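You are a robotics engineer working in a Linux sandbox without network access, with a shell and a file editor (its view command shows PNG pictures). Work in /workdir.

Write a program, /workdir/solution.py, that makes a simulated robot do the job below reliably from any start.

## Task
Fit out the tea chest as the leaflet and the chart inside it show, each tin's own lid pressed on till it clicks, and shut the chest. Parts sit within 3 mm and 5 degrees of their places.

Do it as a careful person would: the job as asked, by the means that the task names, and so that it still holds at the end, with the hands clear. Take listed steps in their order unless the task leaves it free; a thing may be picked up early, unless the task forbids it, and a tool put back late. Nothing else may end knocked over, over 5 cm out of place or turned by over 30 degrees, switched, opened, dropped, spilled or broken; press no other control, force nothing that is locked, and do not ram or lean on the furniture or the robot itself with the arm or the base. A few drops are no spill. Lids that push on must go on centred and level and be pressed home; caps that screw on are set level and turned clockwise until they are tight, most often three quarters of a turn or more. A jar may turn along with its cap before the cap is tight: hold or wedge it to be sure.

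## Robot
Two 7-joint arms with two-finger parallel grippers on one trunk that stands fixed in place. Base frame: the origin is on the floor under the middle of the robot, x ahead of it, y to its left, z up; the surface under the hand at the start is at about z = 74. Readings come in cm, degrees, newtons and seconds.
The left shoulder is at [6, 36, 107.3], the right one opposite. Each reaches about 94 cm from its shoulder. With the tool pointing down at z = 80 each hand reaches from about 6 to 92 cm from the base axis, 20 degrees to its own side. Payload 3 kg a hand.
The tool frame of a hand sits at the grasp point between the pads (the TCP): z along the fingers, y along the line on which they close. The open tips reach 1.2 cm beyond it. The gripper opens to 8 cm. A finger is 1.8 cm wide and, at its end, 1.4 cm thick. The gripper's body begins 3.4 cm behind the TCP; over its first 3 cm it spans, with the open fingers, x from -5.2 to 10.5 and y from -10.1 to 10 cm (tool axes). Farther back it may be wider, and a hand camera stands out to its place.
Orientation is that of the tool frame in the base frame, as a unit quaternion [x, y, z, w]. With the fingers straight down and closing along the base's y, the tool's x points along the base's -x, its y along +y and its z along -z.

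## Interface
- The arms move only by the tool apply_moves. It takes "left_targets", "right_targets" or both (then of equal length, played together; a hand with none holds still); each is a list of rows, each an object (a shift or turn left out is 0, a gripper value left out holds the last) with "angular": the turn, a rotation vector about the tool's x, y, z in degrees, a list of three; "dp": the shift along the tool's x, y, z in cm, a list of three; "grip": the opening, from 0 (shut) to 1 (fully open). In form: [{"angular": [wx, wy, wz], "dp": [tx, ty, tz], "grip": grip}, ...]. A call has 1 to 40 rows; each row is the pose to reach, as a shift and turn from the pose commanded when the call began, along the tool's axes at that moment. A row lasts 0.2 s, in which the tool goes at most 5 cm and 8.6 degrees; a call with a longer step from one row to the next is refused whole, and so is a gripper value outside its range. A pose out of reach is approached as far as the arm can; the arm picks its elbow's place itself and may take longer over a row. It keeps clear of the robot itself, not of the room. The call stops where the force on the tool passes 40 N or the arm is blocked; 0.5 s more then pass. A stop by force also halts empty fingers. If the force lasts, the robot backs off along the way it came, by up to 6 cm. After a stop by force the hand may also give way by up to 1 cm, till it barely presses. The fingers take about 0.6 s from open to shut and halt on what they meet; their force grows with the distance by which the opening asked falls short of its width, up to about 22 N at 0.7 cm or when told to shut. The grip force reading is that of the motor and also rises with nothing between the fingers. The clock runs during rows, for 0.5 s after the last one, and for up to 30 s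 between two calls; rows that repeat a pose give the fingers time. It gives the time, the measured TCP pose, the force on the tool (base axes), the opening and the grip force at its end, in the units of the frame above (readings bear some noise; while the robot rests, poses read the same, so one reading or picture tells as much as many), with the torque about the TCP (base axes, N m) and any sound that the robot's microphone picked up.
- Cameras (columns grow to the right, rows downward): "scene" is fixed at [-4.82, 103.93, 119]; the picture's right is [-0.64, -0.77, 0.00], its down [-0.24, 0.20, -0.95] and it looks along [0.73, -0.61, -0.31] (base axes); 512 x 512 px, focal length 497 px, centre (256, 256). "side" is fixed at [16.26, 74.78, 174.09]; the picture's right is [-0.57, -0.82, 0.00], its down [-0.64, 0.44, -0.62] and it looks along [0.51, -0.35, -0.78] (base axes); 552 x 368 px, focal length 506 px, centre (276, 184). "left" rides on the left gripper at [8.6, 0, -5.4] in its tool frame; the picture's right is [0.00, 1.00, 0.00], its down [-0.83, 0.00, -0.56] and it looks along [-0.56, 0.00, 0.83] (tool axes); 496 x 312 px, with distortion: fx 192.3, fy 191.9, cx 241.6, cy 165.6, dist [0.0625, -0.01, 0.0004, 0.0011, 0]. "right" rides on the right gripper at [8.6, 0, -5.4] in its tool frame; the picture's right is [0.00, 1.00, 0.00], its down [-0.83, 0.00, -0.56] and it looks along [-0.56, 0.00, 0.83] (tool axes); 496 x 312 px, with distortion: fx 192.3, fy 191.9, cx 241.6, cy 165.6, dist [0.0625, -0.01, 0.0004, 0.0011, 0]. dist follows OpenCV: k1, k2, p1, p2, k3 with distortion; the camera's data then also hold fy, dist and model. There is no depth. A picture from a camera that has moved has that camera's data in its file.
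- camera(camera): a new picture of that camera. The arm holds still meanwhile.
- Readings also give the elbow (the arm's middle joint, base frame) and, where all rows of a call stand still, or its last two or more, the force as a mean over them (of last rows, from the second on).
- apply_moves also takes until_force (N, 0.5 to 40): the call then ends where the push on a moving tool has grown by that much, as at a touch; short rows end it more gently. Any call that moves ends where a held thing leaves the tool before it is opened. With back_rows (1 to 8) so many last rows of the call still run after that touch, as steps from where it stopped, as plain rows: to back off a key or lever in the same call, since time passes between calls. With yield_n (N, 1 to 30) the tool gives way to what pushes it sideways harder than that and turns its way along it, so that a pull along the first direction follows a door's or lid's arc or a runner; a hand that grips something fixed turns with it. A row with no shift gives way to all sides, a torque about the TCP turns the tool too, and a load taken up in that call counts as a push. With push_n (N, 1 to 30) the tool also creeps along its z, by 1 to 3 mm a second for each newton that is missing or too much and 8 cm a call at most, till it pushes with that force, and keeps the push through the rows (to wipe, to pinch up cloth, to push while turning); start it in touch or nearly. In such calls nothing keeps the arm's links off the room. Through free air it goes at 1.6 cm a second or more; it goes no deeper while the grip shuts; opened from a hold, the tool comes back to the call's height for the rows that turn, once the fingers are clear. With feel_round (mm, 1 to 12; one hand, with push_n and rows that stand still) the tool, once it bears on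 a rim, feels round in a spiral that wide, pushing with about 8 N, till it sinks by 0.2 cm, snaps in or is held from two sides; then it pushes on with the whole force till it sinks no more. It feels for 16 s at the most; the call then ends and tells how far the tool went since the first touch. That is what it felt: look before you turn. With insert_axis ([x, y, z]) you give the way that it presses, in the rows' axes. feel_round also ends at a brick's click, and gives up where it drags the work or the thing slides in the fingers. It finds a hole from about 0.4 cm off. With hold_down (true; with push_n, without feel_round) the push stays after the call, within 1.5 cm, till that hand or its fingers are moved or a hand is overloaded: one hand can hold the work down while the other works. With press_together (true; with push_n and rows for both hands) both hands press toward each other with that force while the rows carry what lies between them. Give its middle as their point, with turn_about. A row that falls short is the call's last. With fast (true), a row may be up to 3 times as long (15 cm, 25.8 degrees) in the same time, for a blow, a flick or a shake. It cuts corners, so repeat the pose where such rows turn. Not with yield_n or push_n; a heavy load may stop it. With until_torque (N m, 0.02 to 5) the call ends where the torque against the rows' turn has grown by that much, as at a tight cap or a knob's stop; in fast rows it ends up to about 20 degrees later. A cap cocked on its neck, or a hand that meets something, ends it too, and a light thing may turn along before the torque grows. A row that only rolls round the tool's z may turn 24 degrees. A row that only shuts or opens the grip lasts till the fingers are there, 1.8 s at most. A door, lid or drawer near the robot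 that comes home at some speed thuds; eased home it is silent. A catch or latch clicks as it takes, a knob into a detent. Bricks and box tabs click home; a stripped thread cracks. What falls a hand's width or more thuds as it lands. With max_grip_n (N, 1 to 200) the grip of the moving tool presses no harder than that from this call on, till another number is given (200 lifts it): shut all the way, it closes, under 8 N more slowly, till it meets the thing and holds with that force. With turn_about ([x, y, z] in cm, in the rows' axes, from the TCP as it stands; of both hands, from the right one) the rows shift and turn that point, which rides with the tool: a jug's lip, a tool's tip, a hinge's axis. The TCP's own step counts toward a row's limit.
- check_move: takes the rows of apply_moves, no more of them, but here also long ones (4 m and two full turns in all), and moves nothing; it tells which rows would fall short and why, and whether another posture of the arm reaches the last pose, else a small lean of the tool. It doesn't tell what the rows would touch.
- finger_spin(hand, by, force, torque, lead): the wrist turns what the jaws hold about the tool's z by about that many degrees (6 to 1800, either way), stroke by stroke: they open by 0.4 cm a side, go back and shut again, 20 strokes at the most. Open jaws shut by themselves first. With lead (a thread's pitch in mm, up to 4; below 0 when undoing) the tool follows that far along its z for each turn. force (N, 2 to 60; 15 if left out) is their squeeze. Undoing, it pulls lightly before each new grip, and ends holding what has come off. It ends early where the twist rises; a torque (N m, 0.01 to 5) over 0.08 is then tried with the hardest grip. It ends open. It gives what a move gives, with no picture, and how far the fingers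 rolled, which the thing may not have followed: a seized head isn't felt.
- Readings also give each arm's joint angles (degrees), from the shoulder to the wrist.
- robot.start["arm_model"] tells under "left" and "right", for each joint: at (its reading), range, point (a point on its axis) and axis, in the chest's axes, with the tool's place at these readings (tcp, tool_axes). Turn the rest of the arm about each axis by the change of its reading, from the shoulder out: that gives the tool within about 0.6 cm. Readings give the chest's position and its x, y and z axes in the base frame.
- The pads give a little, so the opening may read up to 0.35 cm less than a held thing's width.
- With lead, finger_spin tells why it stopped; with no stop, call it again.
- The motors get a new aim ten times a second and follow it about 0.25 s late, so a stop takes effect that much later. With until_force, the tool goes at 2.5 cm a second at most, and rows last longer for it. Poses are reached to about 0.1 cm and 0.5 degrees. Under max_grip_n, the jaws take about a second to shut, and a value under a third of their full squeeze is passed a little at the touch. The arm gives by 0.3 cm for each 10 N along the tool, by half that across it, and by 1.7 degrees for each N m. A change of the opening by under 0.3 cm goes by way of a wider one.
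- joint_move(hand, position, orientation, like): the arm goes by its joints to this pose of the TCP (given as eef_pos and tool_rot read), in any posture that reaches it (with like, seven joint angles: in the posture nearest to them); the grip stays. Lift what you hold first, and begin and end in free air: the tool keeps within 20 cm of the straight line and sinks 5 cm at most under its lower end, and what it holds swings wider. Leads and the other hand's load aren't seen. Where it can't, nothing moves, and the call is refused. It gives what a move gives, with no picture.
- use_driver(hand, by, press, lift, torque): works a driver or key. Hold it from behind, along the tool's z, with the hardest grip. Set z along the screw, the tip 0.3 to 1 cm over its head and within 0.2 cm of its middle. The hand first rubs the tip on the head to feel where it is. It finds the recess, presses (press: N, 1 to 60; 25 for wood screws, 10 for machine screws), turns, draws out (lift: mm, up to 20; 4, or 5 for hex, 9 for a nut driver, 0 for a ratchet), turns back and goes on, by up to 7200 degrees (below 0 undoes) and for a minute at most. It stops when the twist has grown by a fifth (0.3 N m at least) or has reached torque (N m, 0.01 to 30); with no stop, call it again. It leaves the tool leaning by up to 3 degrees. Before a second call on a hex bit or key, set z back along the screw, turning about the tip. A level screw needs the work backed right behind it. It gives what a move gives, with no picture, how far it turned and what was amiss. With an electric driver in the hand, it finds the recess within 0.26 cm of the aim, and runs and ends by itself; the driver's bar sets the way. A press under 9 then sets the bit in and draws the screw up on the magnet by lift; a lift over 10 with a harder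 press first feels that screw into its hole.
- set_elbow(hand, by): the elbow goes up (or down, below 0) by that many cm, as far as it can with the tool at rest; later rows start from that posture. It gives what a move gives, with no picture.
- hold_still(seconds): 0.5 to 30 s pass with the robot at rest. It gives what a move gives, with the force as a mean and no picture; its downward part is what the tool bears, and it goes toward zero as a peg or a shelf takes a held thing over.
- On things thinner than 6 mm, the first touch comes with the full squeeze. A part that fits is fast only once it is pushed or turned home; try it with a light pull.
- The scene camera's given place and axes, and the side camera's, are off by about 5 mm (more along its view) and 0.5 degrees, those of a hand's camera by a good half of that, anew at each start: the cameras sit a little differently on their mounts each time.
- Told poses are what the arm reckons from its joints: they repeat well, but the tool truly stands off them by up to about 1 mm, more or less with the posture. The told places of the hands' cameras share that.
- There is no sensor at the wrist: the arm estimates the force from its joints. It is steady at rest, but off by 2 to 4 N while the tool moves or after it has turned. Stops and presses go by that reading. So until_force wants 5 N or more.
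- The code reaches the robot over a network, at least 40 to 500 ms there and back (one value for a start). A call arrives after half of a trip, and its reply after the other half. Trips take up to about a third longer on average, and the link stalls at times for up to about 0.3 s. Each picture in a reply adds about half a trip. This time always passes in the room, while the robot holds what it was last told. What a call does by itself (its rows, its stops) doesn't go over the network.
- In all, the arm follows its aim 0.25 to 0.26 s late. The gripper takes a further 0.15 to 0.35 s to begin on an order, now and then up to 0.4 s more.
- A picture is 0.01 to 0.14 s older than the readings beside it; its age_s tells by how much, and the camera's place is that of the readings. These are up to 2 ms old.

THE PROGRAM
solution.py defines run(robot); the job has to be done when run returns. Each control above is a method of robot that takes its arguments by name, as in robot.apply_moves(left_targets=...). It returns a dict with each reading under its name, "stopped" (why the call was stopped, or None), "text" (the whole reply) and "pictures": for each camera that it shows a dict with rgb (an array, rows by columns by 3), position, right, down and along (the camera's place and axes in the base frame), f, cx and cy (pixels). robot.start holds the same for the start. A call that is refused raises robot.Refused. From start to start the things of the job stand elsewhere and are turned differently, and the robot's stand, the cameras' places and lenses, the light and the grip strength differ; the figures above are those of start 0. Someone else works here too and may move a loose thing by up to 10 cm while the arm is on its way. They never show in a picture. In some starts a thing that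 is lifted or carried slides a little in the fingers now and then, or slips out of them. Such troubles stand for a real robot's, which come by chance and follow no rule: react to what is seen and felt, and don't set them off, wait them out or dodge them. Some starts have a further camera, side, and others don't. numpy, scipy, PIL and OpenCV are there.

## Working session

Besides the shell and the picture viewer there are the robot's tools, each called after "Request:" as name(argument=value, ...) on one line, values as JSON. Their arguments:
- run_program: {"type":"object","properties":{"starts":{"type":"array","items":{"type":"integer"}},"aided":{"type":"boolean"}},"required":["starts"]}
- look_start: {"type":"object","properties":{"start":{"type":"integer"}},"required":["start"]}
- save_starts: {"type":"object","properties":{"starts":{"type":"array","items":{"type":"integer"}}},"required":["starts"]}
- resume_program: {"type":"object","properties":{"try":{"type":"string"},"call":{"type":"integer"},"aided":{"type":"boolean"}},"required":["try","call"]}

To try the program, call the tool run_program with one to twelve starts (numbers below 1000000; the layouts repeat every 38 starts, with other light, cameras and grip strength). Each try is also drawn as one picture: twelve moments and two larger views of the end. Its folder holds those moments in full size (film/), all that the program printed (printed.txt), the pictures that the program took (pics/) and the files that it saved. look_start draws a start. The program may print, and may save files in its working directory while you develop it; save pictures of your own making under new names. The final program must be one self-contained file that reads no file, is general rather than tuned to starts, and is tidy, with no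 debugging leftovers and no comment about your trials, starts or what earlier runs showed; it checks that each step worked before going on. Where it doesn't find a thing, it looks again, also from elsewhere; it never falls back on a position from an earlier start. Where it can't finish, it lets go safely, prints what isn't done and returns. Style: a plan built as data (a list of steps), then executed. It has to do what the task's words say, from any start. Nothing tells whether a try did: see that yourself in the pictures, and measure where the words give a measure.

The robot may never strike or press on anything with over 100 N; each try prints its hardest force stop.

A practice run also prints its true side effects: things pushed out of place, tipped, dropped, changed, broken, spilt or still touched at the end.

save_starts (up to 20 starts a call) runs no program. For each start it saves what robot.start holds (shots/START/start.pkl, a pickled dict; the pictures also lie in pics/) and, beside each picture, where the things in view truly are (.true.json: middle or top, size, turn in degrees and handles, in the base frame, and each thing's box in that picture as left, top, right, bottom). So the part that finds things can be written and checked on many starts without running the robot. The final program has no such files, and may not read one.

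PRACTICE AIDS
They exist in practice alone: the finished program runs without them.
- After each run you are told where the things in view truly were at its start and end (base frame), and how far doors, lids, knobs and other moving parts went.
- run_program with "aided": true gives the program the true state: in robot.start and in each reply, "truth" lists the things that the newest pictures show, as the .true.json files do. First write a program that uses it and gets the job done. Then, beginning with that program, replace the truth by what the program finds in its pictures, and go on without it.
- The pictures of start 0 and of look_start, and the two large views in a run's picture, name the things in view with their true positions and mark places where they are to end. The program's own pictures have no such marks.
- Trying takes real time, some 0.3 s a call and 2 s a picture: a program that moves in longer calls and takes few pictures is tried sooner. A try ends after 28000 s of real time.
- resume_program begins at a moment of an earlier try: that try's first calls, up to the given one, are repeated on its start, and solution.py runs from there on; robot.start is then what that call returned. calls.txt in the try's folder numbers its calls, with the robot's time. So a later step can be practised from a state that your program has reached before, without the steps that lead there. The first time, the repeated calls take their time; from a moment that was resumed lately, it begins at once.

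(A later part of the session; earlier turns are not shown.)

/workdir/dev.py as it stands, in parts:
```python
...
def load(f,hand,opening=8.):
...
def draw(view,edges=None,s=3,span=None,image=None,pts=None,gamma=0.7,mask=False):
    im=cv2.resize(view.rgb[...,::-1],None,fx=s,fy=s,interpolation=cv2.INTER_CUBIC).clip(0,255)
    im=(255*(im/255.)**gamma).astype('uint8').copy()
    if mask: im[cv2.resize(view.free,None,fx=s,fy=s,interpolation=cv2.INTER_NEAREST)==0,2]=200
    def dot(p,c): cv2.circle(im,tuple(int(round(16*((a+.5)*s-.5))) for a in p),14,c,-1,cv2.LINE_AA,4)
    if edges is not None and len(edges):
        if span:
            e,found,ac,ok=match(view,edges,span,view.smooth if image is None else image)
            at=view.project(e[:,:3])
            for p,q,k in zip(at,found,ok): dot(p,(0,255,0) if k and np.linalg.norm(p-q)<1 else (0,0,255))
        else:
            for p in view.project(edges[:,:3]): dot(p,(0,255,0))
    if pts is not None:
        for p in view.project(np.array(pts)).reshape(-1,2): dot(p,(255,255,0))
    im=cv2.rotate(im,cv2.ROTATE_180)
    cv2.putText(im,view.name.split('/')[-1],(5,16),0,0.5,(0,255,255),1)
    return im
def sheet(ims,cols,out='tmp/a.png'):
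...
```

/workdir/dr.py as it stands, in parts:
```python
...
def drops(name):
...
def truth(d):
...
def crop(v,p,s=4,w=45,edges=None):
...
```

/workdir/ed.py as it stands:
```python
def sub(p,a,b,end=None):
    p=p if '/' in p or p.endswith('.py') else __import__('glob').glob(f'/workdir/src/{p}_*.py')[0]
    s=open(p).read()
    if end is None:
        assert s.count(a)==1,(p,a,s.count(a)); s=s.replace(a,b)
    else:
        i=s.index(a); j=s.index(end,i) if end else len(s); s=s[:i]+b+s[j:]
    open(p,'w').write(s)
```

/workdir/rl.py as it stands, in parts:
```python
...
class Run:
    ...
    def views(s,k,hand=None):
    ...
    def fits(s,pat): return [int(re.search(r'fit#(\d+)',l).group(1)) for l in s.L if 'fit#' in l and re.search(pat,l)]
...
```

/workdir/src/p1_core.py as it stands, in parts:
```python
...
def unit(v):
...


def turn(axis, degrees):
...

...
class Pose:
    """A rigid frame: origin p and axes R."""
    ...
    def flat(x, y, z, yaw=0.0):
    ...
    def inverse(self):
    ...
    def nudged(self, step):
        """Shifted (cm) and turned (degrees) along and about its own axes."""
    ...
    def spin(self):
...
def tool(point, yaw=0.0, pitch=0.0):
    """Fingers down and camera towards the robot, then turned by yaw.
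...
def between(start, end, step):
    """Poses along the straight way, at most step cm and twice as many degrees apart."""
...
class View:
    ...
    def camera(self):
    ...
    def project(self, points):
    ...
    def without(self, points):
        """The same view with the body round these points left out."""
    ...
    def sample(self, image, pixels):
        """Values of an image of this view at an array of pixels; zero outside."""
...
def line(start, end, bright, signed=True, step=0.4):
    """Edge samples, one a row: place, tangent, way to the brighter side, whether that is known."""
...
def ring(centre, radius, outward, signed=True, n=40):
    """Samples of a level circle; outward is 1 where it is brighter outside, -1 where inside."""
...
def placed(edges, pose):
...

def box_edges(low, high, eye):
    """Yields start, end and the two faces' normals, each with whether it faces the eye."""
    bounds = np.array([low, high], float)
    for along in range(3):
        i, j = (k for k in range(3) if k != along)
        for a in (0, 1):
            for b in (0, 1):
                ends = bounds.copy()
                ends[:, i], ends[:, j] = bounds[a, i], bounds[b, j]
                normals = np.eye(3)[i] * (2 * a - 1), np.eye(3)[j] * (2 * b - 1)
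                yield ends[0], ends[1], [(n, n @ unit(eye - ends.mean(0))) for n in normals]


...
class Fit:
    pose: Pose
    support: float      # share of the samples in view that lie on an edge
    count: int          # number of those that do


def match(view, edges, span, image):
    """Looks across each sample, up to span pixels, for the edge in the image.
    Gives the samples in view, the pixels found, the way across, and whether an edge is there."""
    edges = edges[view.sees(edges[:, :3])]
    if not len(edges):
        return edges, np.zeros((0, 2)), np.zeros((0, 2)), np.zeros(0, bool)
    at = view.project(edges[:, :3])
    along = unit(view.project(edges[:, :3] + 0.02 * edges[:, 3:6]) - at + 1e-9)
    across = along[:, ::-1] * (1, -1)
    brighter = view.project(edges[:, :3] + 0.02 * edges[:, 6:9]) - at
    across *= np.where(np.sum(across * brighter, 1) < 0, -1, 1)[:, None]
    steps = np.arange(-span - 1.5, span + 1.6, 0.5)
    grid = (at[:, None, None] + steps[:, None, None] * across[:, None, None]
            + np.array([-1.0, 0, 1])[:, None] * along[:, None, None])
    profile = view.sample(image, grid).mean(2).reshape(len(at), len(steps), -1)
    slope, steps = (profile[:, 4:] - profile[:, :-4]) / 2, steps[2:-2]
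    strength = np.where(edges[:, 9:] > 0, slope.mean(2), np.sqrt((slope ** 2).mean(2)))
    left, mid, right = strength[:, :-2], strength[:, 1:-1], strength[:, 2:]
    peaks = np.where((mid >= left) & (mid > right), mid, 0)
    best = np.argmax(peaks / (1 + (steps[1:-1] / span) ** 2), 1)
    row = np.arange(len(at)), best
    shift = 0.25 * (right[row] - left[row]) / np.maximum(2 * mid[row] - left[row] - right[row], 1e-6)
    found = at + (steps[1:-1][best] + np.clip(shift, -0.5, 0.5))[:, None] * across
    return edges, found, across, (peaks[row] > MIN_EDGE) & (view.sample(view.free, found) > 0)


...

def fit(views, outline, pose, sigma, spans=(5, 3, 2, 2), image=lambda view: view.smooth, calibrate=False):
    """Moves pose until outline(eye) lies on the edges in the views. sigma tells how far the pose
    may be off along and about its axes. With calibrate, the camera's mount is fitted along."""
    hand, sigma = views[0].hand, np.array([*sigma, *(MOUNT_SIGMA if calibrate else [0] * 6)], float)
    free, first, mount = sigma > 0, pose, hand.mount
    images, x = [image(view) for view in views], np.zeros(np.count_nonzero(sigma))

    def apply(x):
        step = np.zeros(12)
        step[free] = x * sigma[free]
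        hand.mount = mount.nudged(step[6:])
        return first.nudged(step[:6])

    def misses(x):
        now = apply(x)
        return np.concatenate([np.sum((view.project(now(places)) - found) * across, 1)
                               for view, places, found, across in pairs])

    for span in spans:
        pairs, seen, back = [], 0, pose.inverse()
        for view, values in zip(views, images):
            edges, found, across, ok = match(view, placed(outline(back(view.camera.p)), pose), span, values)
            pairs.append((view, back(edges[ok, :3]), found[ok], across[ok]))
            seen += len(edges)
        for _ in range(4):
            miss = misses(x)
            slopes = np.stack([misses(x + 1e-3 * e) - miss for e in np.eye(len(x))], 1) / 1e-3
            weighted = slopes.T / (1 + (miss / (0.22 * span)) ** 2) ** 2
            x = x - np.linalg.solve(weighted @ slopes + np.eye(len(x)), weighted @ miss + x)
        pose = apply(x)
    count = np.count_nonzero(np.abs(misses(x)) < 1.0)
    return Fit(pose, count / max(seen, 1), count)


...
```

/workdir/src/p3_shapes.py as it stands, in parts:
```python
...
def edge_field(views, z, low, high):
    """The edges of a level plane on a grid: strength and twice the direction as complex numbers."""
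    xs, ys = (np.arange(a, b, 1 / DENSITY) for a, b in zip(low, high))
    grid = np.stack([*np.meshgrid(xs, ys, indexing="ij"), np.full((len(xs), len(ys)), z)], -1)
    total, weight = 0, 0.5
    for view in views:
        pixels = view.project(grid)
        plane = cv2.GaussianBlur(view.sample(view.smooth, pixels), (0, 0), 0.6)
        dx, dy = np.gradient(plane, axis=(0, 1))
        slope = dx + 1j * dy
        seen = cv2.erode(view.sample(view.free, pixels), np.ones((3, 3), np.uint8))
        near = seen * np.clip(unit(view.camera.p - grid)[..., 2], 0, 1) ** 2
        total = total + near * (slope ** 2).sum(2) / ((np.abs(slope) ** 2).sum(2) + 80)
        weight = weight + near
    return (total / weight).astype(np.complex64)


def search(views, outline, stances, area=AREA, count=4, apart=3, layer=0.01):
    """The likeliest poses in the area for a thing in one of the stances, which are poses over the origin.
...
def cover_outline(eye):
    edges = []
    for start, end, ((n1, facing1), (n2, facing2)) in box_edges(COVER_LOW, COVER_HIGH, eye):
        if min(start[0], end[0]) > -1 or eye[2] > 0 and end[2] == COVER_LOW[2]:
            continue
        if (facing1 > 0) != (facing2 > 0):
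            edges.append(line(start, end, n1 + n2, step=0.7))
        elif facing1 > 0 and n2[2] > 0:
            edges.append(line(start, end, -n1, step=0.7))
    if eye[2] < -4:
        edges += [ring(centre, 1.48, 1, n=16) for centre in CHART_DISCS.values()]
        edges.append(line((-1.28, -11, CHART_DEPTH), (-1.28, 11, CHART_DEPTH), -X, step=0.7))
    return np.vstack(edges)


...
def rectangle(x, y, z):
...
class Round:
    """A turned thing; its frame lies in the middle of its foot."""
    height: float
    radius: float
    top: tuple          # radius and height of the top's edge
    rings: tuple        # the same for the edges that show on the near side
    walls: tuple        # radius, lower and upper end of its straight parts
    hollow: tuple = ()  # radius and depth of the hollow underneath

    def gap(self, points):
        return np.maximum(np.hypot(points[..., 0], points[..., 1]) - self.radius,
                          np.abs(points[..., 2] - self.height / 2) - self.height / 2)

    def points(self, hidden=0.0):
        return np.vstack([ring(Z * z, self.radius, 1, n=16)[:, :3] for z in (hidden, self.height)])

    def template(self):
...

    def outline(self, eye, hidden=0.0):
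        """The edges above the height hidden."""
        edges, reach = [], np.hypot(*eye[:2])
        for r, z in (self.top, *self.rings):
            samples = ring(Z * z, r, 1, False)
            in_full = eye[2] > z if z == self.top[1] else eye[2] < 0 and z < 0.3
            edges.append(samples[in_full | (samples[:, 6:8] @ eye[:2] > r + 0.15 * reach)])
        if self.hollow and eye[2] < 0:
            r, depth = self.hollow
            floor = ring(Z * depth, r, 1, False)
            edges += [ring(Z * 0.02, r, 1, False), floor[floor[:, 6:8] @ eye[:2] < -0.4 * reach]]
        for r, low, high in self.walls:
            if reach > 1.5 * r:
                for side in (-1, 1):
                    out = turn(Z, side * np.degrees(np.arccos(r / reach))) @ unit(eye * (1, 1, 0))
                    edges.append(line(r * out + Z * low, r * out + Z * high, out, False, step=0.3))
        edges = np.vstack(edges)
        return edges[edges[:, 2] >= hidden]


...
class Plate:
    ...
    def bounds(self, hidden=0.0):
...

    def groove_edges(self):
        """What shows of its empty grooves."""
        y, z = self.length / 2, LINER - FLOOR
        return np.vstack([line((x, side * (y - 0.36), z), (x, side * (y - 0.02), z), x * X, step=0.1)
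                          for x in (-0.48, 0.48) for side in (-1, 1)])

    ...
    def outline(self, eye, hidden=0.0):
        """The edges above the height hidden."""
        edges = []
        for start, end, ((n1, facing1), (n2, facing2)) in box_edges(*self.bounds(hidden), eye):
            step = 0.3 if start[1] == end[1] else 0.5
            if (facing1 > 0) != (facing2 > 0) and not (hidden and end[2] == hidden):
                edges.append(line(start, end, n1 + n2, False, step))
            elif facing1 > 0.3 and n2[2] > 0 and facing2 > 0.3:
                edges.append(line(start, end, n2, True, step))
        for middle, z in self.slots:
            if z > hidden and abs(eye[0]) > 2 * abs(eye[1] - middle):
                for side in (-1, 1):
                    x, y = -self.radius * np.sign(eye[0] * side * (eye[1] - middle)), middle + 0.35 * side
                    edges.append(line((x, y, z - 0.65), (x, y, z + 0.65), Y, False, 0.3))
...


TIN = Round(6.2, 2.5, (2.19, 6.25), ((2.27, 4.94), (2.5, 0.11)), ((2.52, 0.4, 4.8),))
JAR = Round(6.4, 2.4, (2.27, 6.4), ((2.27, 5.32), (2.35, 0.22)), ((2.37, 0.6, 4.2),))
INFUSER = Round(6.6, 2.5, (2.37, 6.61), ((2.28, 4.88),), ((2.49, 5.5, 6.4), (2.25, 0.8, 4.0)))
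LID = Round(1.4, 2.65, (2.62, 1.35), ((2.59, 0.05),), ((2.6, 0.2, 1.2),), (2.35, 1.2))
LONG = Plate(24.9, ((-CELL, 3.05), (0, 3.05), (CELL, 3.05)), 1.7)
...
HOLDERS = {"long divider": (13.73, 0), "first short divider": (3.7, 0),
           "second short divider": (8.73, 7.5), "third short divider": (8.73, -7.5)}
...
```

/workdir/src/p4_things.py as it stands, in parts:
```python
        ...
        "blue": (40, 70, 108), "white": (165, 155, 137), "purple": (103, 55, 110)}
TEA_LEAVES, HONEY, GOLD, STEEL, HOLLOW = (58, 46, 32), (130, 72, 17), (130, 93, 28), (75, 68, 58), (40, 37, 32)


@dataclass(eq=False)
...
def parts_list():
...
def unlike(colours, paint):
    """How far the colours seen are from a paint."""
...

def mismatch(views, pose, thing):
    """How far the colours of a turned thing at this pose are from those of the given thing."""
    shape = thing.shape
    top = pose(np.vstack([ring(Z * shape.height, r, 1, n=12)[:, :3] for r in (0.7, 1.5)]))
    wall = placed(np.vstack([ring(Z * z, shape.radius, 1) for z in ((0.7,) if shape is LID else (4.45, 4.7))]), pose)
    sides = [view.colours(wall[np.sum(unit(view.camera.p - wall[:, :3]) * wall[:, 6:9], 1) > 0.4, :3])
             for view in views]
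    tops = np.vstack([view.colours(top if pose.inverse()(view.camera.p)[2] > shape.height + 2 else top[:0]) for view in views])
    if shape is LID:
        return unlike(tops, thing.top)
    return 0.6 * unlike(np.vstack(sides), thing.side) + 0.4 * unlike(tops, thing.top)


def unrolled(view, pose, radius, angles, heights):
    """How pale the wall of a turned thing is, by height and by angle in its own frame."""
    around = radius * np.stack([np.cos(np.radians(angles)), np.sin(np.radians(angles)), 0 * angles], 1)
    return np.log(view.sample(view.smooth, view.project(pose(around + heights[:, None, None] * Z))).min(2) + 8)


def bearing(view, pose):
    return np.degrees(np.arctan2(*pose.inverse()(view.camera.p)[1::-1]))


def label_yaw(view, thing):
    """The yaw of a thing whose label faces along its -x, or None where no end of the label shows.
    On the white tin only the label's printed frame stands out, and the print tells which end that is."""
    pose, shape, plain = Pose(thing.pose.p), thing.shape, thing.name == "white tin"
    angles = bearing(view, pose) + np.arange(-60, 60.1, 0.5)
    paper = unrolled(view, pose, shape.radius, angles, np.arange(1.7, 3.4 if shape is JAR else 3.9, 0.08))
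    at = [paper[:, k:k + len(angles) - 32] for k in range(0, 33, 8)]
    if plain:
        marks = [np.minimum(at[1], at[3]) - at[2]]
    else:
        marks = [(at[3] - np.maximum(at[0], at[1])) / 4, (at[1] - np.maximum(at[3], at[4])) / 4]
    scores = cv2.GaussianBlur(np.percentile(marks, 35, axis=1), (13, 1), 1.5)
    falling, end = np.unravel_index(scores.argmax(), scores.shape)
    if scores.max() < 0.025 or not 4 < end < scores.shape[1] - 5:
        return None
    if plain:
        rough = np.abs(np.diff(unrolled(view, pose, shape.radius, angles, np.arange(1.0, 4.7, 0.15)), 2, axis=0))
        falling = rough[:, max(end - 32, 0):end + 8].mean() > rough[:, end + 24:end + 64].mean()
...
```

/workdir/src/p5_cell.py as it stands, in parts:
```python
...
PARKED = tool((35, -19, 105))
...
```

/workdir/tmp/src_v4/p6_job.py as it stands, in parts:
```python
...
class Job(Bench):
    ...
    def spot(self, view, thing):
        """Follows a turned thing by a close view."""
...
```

```bash
cd /workdir && cat > ik.py <<'E'
from dev import *
import pickle
from scipy.optimize import least_squares
ST=pickle.load(open('shots/0/start.pkl','rb'))
def fk(side,q,elbow=False):
    m=ST['arm_model'][side]; T=Pose()
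    for k,(a,a0,p,ax) in enumerate(zip(q,m['at'],m['point'],m['axis'])):
        R=turn(ax,a-a0); T=T*Pose(np.array(p)-R@p,R)
    u,_,v=np.linalg.svd(np.array(m['tool_axes']).T)
    return Pose(ST['chest position'])*T*Pose(m['tcp'],u@v)
def ik(side,poses,q=None):
    m=ST['arm_model'][side]; rg=np.array(m['range']); mid=rg.mean(1); half=(rg[:,1]-rg[:,0])/2
    q=np.array(m['at']) if q is None else q; worst=0; marg=999
    for pose in poses:
        q0=q.copy()
        def r(x):
            e=pose.inverse()*fk(side,x); return np.r_[e.p*3,e.spin(),0.02*(x-q0),1.0*((x-mid)/half)**3]
        s=least_squares(r,np.clip(q,rg[:,0]+.1,rg[:,1]-.1),bounds=rg.T,max_nfev=12); q=s.x; worst=max(worst,np.abs(s.fun[:6]).max())
        marg=min(marg,np.minimum(q-rg[:,0],rg[:,1]-q).min())
    return q,worst,marg
def path(*P): return [p for a,b in zip(P,P[1:]) for p in between(a,b,12)]
if __name__=='__main__':
    qL=ik('left',path(fk('left',ST['arm_model']['left']['at']),tool((60,20,95),-30)))[0]
    qR=ik('right',path(fk('right',ST['arm_model']['right']['at']),PARKED))[0]
    for pt in ((58,12,96),):
      for side,q0,p0,sg in (('left',qL,tool((60,20,95),-30),-1),('right',qR,PARKED,1)):
        for t in (30,45,65,90):
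            out=[]
            for h in (-180,-135,-90,-45,0,45,90) if sg<0 else (-90,-45,0,45,90,135,180):
                g=Pose(pt,turn(X,sg*t)@tool((0,0,0),h).R)
                q,w,m=ik(side,path(p0,tool(pt,h/2),g),q0); out.append(f'{h}:'+(f'{m:.0f}' if w<0.5 else 'X'))
            print(pt,side,t,' '.join(out),q.round(0))
E
python ik.py
```

```text
(58, 12, 96) left 30 -180:43 -135:44 -90:45 -45:46 0:46 45:47 90:39 [ -6.  11.  27. 127.  39.  39.  80.]
(58, 12, 96) left 45 -180:40 -135:41 -90:43 -45:45 0:46 45:47 90:44 [-14.  13.  31. 127.  58.  44.  62.]
(58, 12, 96) left 65 -180:20 -135:34 -90:42 -45:44 0:46 45:47 90:44 [-23.  18.  35. 127.  74.  56.  44.]
(58, 12, 96) left 90 -180:0 -135:13 -90:41 -45:42 0:46 45:49 90:44 [-32.  32.  39. 124.  82.  72.  31.]
(58, 12, 96) right 30 -90:19 -45:29 0:29 45:29 90:29 135:29 180:29 [  -3.   38.   48.  105.   -5.   30. -142.]
(58, 12, 96) right 45 -90:29 -45:29 0:29 45:29 90:29 135:29 180:29 [ -18.   51.   63.  110.  -12.   18. -145.]
(58, 12, 96) right 65 -90:29 -45:29 0:29 45:29 90:29 135:27 180:22 [ -28.   77.   74.  113.  -30.    9. -146.]
(58, 12, 96) right 90 -90:29 -45:29 0:29 45:29 90:2 135:0 180:X [ -15.   95.   75.   74. -156.  -31.  -29.]
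```

```bash
cd /workdir && cat > t22.py <<'E'
from dr import *
# radial profiles of inverted and upright lids, and rails overlay
ims=[]
for s,i,p in ((6,9,(56.8,13.9,74.7)),(9,8,(62.4,15.4,74.7)),(6,10,(48.2,.9,75.6))):
    d=drops(f'025_start{s}')[i]; V=d['views']
    R=turn(Y,180) if i!=10 else np.eye(3); P=Pose(p,R)*Pose(-Z*.7)
    f=fit(V,LID.outline,P,(.3,.3,.3,3,3,0),(3,2,1.5)); print(f.pose(Z*.7).round(2),f.pose.tilt,f.support,f.count)
    for v in V: ims.append(crop(v,p,4,30,placed(LID.outline(f.pose.inverse()(v.camera.p)),f.pose)))
    P=Pose(f.pose(Z*.7),turn(Y,180))*Pose(-Z*.7)
    for r,dep in ((2.35,1.2),(2.3,1.2),(2.35,1.05),(2.3,1.05),(2.4,1.2)):
        o=[]
        for v in V:
            e=P.inverse()(v.camera.p); fl=ring(Z*dep,r,1,False); fl=fl[fl[:,6:8]@e[:2]<-.4*np.hypot(*e[:2])]
            E,fo,ac,ok=match(v,placed(fl,P),2,v.smooth); dd=np.linalg.norm(fo-v.project(E[:,:3]),axis=1); o.append(np.mean(ok&(dd<1)).round(2))
        print('   ',r,dep,o)
r=Run('023_start37'); k=r.fits('find_tray<survey')[0]; V=r.views(k); T=r.pose(k)
for v in (V[3],V[4]):
    E=np.vstack([placed(rectangle(1.15,l,1.9),T*Pose((*HOLDERS[n],0))) for n,l in zip(HOLDERS,(7.5,3.75,3.75,3.75))])
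    ims.append(cv2.resize(crop(v,T((8,0,2)),4,60,E),(240,240)))
sheet(ims,7)
E
python t22.py
```

```text
[56.74 13.94 74.76] 178.71804466238814 0.7393258426966293 329
    2.35 1.2 [np.float64(0.8), np.float64(0.93), np.float64(1.0), np.float64(0.73)]
    2.3 1.2 [np.float64(1.0), np.float64(0.93), np.float64(1.0), np.float64(0.2)]
    2.35 1.05 [np.float64(0.73), np.float64(0.93), np.float64(1.0), np.float64(1.0)]
    2.3 1.05 [np.float64(0.93), np.float64(1.0), np.float64(1.0), np.float64(1.0)]
    2.4 1.2 [np.float64(0.53), np.float64(0.93), np.float64(0.93), np.float64(0.93)]
[62.44 15.43 74.65] 179.6526089875839 0.6746987951807228 280
    2.35 1.2 [np.float64(0.25), np.float64(0.2), np.float64(0.29), np.float64(0.0)]
    2.3 1.2 [np.float64(0.0), np.float64(0.13), np.float64(0.21), np.float64(0.0)]
    2.35 1.05 [np.float64(0.75), np.float64(1.0), np.float64(1.0), np.float64(1.0)]
    2.3 1.05 [np.float64(0.25), np.float64(0.53), np.float64(1.0), np.float64(0.33)]
    2.4 1.2 [np.float64(0.75), np.float64(0.53), np.float64(0.71), np.float64(0.07)]
[48.18  0.99 75.54] 0.4637531846330782 0.907563025210084 216
    2.35 1.2 [np.float64(0.0), np.float64(0.07), np.float64(0.14), np.float64(0.0)]
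    2.3 1.2 [np.float64(0.0), np.float64(0.07), np.float64(0.14), np.float64(0.0)]
    2.35 1.05 [np.float64(0.0), np.float64(0.07), np.float64(0.07), np.float64(0.0)]
    2.3 1.05 [np.float64(0.0), np.float64(0.07), np.float64(0.14), np.float64(0.0)]
    2.4 1.2 [np.float64(0.0), np.float64(0.07), np.float64(0.07), np.float64(0.0)]
```

View /workdir/tmp/a.png

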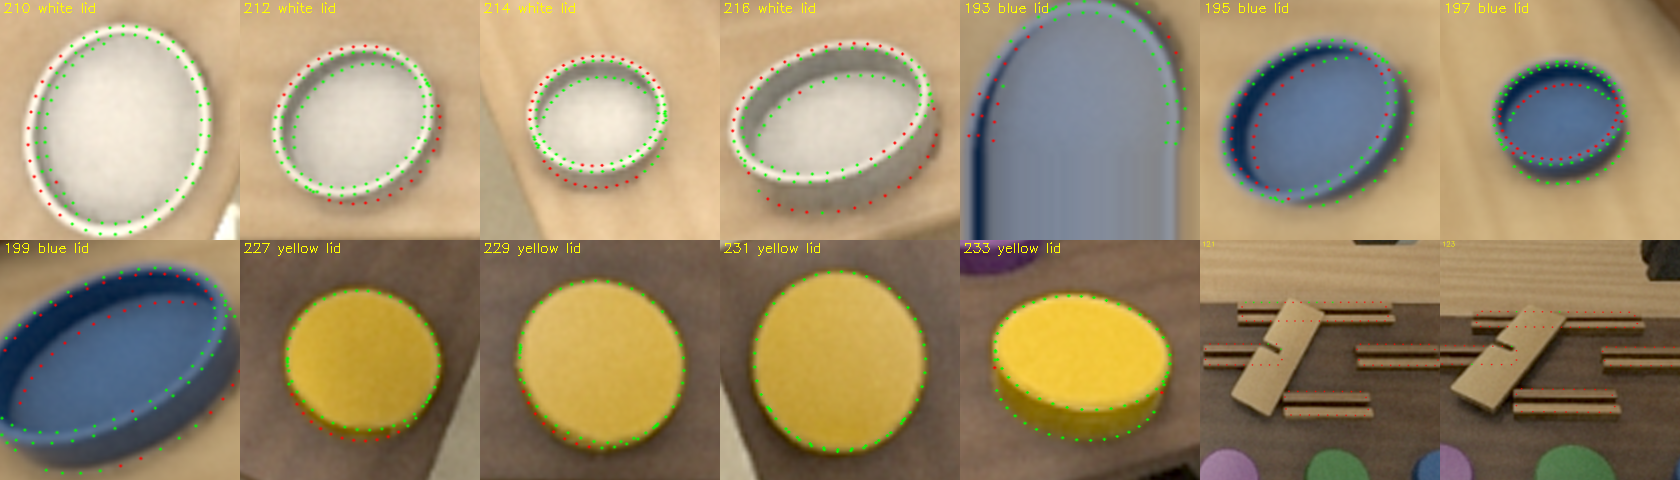

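```bash
cd /workdir && python - <<'E'
from ed import sub
# ---- shapes
sub('p3','''        if self.hollow and eye[2] < 0:''','',end='        for r, low, high in self.walls:')
sub('p3','''    hollow: tuple = ()  # radius and depth of the hollow underneath
''','''    hollow: float = 0   # how deep it is hollow underneath
''')
sub('p3',', (2.35, 1.2))',', 1.05)')
sub('p3','''    def outline(self, eye, hidden=0.0):
        """The edges above the height hidden."""
        edges, reach = [], np''','''    def attitudes(self):
        """How it may come to rest, either way up."""
        return [np.eye(3)] + [turn(Z, yaw) @ turn(Y, tilt) for yaw in range(0, 180, 15)
                              for tilt in (-60, -35, -15, 15, 35, 60, 90)]

    def marks(self, eye):
        """The edges that tell which way up it is."""
        floor = ring(Z * self.hollow, self.radius - 0.3, -1)
        return floor[(floor[:, 6:8] @ eye[:2] > 0.4 * np.hypot(*eye[:2])) & (self.hollow > 0 > eye[2])]

    def outline(self, eye, hidden=0.0):
        """The edges above the height hidden."""
        edges, reach = [], np''')
sub('p3','''    def groove_edges(self):''','''    def attitudes(self):
        """How it may come to rest, either way up."""
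        return [turn(Z, yaw) @ turn(X, rise / self.length) @ turn(Y, roll) for rise in (-170, 0, 170)
                for yaw in np.arange(0, 180, 90 / self.length) for roll in range(-60, 91, 30)]

    def marks(self, eye):
        """The edges that tell which way up it is: those of its slots."""
        edges = [np.zeros((0, 10))]
        for middle, z in self.slots:
            if abs(eye[0]) > 2 * abs(eye[1] - middle):
                for side in (-1, 1):
                    x, y = -self.radius * np.sign(eye[0] * side * (eye[1] - middle)), middle + 0.35 * side
                    edges.append(line((x, y, z - 0.65), (x, y, z + 0.65), side * Y, step=0.3))
        return np.vstack(edges)

    def groove_edges(self):''')
sub('p3','''        edges = []
        for start, end, ((n1, facing1), (n2, facing2)) in box_edges(*self.bounds(hidden), eye):''','''        slots = unsigned(self.marks(eye))
        edges = [slots[slots[:, 2] > 2]]
        for start, end, ((n1, facing1), (n2, facing2)) in box_edges(*self.bounds(hidden), eye):''')
sub('p3','''            elif facing1 > 0.3 and n2[2] > 0 and facing2 > 0.3:''','''            elif facing1 > 0.3 and n2[2] and facing2 > 0.3:
                edges.append(line(start, end, n2, True, step))
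        return np.vstack(edges)


''',end='TIN = Round(')
sub('p1','''def box_edges(''','''def unsigned(edges):
    return np.hstack([edges[:, :9], 0 * edges[:, 9:]])


def box_edges(''')
sub('p1','''    support: float      # share of the samples in view that lie on an edge
    count: int          # number of those that do
''','''    seen: int       # number of the samples in view
    count: int      # number of those that lie on an edge

    @property
    def support(self):
        return self.count / max(self.seen, 1)
''')
sub('p1','''    count = np.count_nonzero(np.abs(misses(x)) < 1.0)
    return Fit(pose, count / max(seen, 1), count)
''','''    return Fit(pose, seen, np.count_nonzero(np.abs(misses(x)) < 1.0))


def present(views, outline, pose):
    """Tells for each sample in view whether it lies on an edge."""
    hits = []
    for view in views:
        edges, found, _, ok = match(view, placed(outline(pose.inverse()(view.camera.p)), pose), 2, view.smooth)
        hits += list(ok & (np.linalg.norm(found - view.project(edges[:, :3]), axis=1) < 1.5))
    return hits
''')
sub('p1',', image=lambda view: view.smooth, calibrate',', calibrate')
sub('p1','    images, x = [image(view) for view in views], np.zeros','    x = np.zeros')
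sub('p1','''        for view, values in zip(views, images):
''','''        for view in views:
''')
sub('p1',', pose), span, values)',', pose), span)')
sub('p1',', 2, view.smooth)',', 2)')
sub('p1','def match(view, edges, span, image):','def match(view, edges, span):')
sub('p1','for the edge in the image.','for the edge in the picture.')
sub('p1','view.sample(image, grid)','view.sample(view.smooth, grid)')
sub('dev.py','match(view,edges,span,view.smooth if image is None else image)','match(view,edges,span)')
# ---- things
sub('p4','def mismatch(','''def mismatch(views, pose, thing):
    """How far the colours of what stands or lies at this pose are from those of the given thing."""
    shape = thing.shape

    def disc(z, way):
        return np.vstack([ring(Z * z, r, 1, n=12)[:, :3] for r in (0.7, 1.5)]), way * Z

    if isinstance(shape, Plate):
        face = np.array([(0, y, z) for y in np.arange(1 - shape.length / 2, shape.length / 2) for z in (0.7, 2, 3.3)])
        patches = [(face + X * side * shape.radius, X * side, BIRCH, 1) for side in (-1, 1)]
    else:
        wall = np.vstack([ring(Z * z, shape.radius, 1) for z in ((0.7,) if shape is LID else (4.45, 4.7))])
        patches = [(wall[:, :3], wall[:, 6:9], thing.side, 0.01 if shape is LID else 0.6),
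                   (*disc(shape.height, 1), thing.top, 0.4), (*disc(shape.hollow, -1), thing.side, 0.4)]
    costs, weights = [0.3], [1e-6]
    for points, normals, paint, weight in patches:
        facing = [np.sum(unit(pose.inverse()(view.camera.p) - points) * normals, 1) > 0.35 for view in views]
        colours = np.vstack([view.colours(pose(points[shown])) for view, shown in zip(views, facing)])
        costs.append(unlike(colours, paint))
        weights.append(weight * (len(colours) > 3))
    return np.average(costs, weights=weights)


def locate(views, thing, spot):
    """The likeliest pose, in any attitude, of a thing near a spot on the table, and how well it fits."""
    shape, middle = thing.shape, Pose(Z * thing.shape.height / 2)
    sigma = (0.7, 0.7, 0.7, 10, 10, 10 if isinstance(shape, Plate) else 0)

    def outline(eye):
        return placed(unsigned(shape.outline(middle(eye))), middle.inverse())

    def tried(guess):
        found = fit(views, outline, guess, sigma, (7, 5, 3, 2))
        pose = found.pose * middle.inverse()
        marks = present(views, shape.marks, pose)
        return (found.count / (found.seen + 30) - mismatch(views, pose, thing)
                + 0.3 * (sum(marks) - len(marks) / 2) / (len(marks) + 4)), found.pose

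    stances = []
    for attitude in shape.attitudes():
        depth = (middle.inverse()(shape.points()) @ attitude[2]).max()
        stances += [Pose(Z * (spot[2] + z), attitude) for z in np.arange(depth, max(depth + 2, 8.5))]
    guesses = search(views, lambda eye: outline(eye)[::2], stances, spot[:2] + [[-16], [16]], 24, 1, 0.5)
    steps = [way * size for way, sizes in zip(np.eye(6), ((1,), (1.5, 4), (1,), (15,), (25, 180)))
             for size in (*sizes, *np.negative(sizes))]
    tries = [tried(guess.nudged((0, 0, 0, 0, flip, 0))) for guess in guesses for flip in (0, 180)]
    for _ in range(2):
        best = max(tries, key=lambda found: found[0])
        tries += [tried(best[1].nudged(step)) for step in steps]
    merit, pose = max(tries, key=lambda found: found[0])
    return pose * middle.inverse(), merit


''',end='def unrolled(')
sub('p4','(75, 68, 58), (40, 37, 32)\n','(75, 68, 58), (40, 37, 32)\nBIRCH = (170, 142, 92)\n')
E
cat > hunt.py <<'E'
from dr import *
import time
from multiprocessing import Pool
SPOT={(9,5):(72,36),(9,9):(57,32),(6,0):(70,22),(6,3):(68,33),(13,5):(72,38)}
def one(a):
    s,i=a; D=drops(f'025_start{s}'); d=D[i]; T=parts_list(); th=T[d['name']]; V=d['views']
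    for k,(p,f) in d['state']['things'].items():
        if p is not None: V=[v.without(Pose(p[0],np.array(p[1]))(T[k].shape.points())) for v in V]
    t=time.process_time()
    P,m=locate(V,th,np.array([*SPOT.get(a,d['spot'][:2]),d['state']['chest'][0][2]]))
    c=P(Z*th.shape.height/2)
    out=f"{s} {i} {d['name']} t{time.process_time()-t:.0f} m{m:.2f} c{mismatch(V,P,th):.2f} {c.round(1)} tilt {P.tilt:.0f}   true {[(t['centre'],t['tilt']) for t in truth(d) if t['tilt'] or len(truth(d))<2]}"
    v=d['views'][1]
    return out,crop(v,c,2,80,unsigned(placed(th.shape.outline(P.inverse()(v.camera.p)),P)))
cases=eval(sys.argv[1])
with Pool(2) as p: O=p.map(one,cases,1)
for o,_ in O: print(o)
sheet([o[1] for o in O],6)
E
OMP_NUM_THREADS=1 python hunt.py "[(s,i) for s in (6,9,13) for i in range(11) if (s,i) not in ((13,8),(13,9),(13,10))]"
```

```text
6 0 first short divider t10 m0.41 c0.18 [72.7 15.9 76.1] tilt 21   true [([69.6, 22.6, 79.4], 26)]
6 1 second short divider t10 m0.91 c0.05 [65.8 -0.9 76.4] tilt 90   true [([65.9, -0.9, 76.4], 90), ([69.6, 22.6, 79.4], 26)]
6 2 long divider t15 m0.42 c0.06 [69.8 -0.4 74.7] tilt 104   true [([70.0, 0.7, 76.3], 54)]
6 3 green tin t5 m0.54 c0.18 [66.4 31.3 78. ] tilt 1   true [([66.4, 31.3, 78.1], 0)]
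6 4 white tin t4 m0.12 c0.30 [80.3 32.3 78.6] tilt 113   true [([21.5, 23.7, 3.1], 180)]
6 5 honey jar t4 m0.64 c0.09 [71.2 47.6 78. ] tilt 1   true [([71.1, 47.7, 78.1], 0)]
6 6 infuser t4 m0.79 c0.02 [82.1 66.7 78.2] tilt 1   true [([82.1, 66.7, 78.2], 0)]
6 7 red tin t4 m0.66 c0.05 [64.1 67.  78. ] tilt 1   true [([64.1, 66.9, 78.0], 0)]
6 8 blue lid t4 m0.66 c0.10 [ 56.8 -17.5  75.5] tilt 0   true []
6 9 white lid t4 m0.71 c0.04 [56.7 13.9 74.7] tilt 178   true []
6 10 yellow lid t3 m0.77 c0.04 [48.2  1.  75.5] tilt 0   true [([48.2, 0.9, 75.6], 0)]
9 0 first short divider t7 m0.92 c0.09 [64.3 -7.4 76.4] tilt 91   true [([64.2, -7.4, 76.4], 90)]
9 1 second short divider t7 m0.79 c0.04 [74.6  8.5 74.8] tilt 97   true [([74.4, 8.5, 75.0], 96), ([64.2, -7.4, 76.4], 90)]
9 2 long divider t14 m0.56 c0.07 [76.3 -4.  75.7] tilt 105   true [([76.3, -4.0, 76.1], 112)]
9 3 green tin t4 m0.34 c0.09 [70.4 44.9 78.1] tilt 2   true [([70.6, 45.7, 77.9], 14)]
9 4 white tin t4 m0.68 c0.12 [73.1 68.1 78.3] tilt 1   true [([73.1, 68.1, 78.0], 0)]
9 5 honey jar t4 m0.29 c0.11 [80.6 35.1 78. ] tilt 119   true [([70.4, 31.4, 77.4], 90)]
9 6 infuser t4 m0.71 c0.05 [82.2 67.7 78.2] tilt 1   true [([82.1, 67.7, 78.2], 0)]
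9 7 red tin t4 m0.59 c0.05 [64.7 65.7 77.5] tilt 89   true [([64.7, 65.8, 77.4], 90)]
9 8 blue lid t4 m0.82 c0.11 [62.4 15.4 74.6] tilt 180   true []
9 9 white lid t4 m0.67 c0.06 [55.6 34.2 74.8] tilt 178   true []
9 10 yellow lid t4 m0.71 c0.14 [65.4 16.8 75.5] tilt 19   true [([65.3, 16.8, 75.5], 20)]
13 0 first short divider t8 m0.77 c0.13 [64.8 -9.7 76.2] tilt 118   true [([64.6, -9.7, 76.1], 119)]
13 1 second short divider t7 m0.72 c0.04 [64.2 -1.8 76.3] tilt 74   true [([64.1, -1.8, 76.2], 74), ([64.8, -9.7, 76.5], 106)]
13 2 long divider t13 m0.54 c0.21 [70.3 -7.9 76.9] tilt 1   true [([70.2, -7.9, 76.9], 0)]
13 3 green tin t3 m0.41 c0.23 [72.2 48.2 78.1] tilt 179   true [([72.1, 48.2, 78.0], 180)]
13 4 white tin t3 m0.62 c0.12 [73.1 66.7 78.3] tilt 1   true [([73.0, 66.7, 78.0], 0)]
13 5 honey jar t4 m0.53 c0.10 [73.7 35.6 77.4] tilt 89   true [([73.7, 35.5, 77.4], 90)]
13 6 infuser t4 m0.62 c0.07 [80.7 64.2 78.2] tilt 1   true [([80.6, 64.1, 78.2], 0)]
13 7 red tin t4 m0.54 c0.11 [64.  64.5 78.1] tilt 1   true [([64.0, 64.4, 78.0], 0)]
```

```bash
cd /workdir && OMP_NUM_THREADS=1 python hunt.py "[(6,0),(6,2),(9,2),(9,3),(13,2),(13,3)]" >/dev/null; cp tmp/a.png tmp/b.png; python - <<'E'
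from dr import *
import colorsys
ims=[]
for s,i,p in ((6,0,(69.6,22.6,79.4)),(9,3,(70.6,45.7,77.9))):
    d=drops(f'025_start{s}')[i]; ims+=[crop(v,p,2,60) for v in d['views']]
sheet(ims,8); a=cv2.imread('tmp/a.png'); b=cv2.imread('tmp/b.png'); cv2.imwrite('tmp/a.png',np.vstack([a,b]))
face=np.array([(0,y,z) for y in np.arange(-5,5.1) for z in (0.7,2,3.3)])
for s,i,P in ((13,2,Pose.flat(70.2,-7.9,74.9)),(9,0,Pose.flat(68.8,-15.2,74.9,-1)),(6,0,Pose.flat(68.5,-1,74.9))):
    d=drops(f'025_start{s}')[i]; c=np.median(np.vstack([v.colours(P(face-X*.3)) for v in d['views']]),0); print(c,np.round(colorsys.rgb_to_hsv(*c),2))
for s,i,p in ((6,1,(65,-3,76.7)),(9,0,(64,-8,76.7)),(13,1,(64,-4,76.7)),(6,0,(67,24,75)),(6,0,(62,14,74)),(13,0,(62,12,74)),(9,0,(66,14,74))):
    d=drops(f'025_start{s}')[i]; c=np.median(np.vstack([v.colours(ring(np.array(p),.4,1)[:,:3]) for v in d['views']]),0); print(p,c,np.round(colorsys.rgb_to_hsv(*c),2))
E
```

```text
[47.115795 36.454384 19.969337] [ 0.1   0.58 47.12]
[81.64522  62.97144  33.580585] [ 0.1   0.59 81.65]
[91.887314 72.28104  44.58915 ] [ 0.1   0.51 91.89]
(65, -3, 76.7) [143.08481  114.476944  72.50059 ] [1.0000e-01 4.9000e-01 1.4308e+02]
(64, -8, 76.7) [146.91138 115.44381  66.77804] [1.0000e-01 5.5000e-01 1.4691e+02]
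(64, -4, 76.7) [134.57251 111.09802  69.38938] [1.1000e-01 4.8000e-01 1.3457e+02]
(67, 24, 75) [110.452225  71.16202   45.546295] [7.0000e-02 5.9000e-01 1.1045e+02]
(62, 14, 74) [195.05814 152.67485 102.62652] [9.0000e-02 4.7000e-01 1.9506e+02]
(62, 12, 74) [156.36377 124.63155  79.14492] [1.0000e-01 4.9000e-01 1.5636e+02]
(66, 14, 74) [194.06195 155.45068  98.41929] [1.0000e-01 4.9000e-01 1.9406e+02]
```

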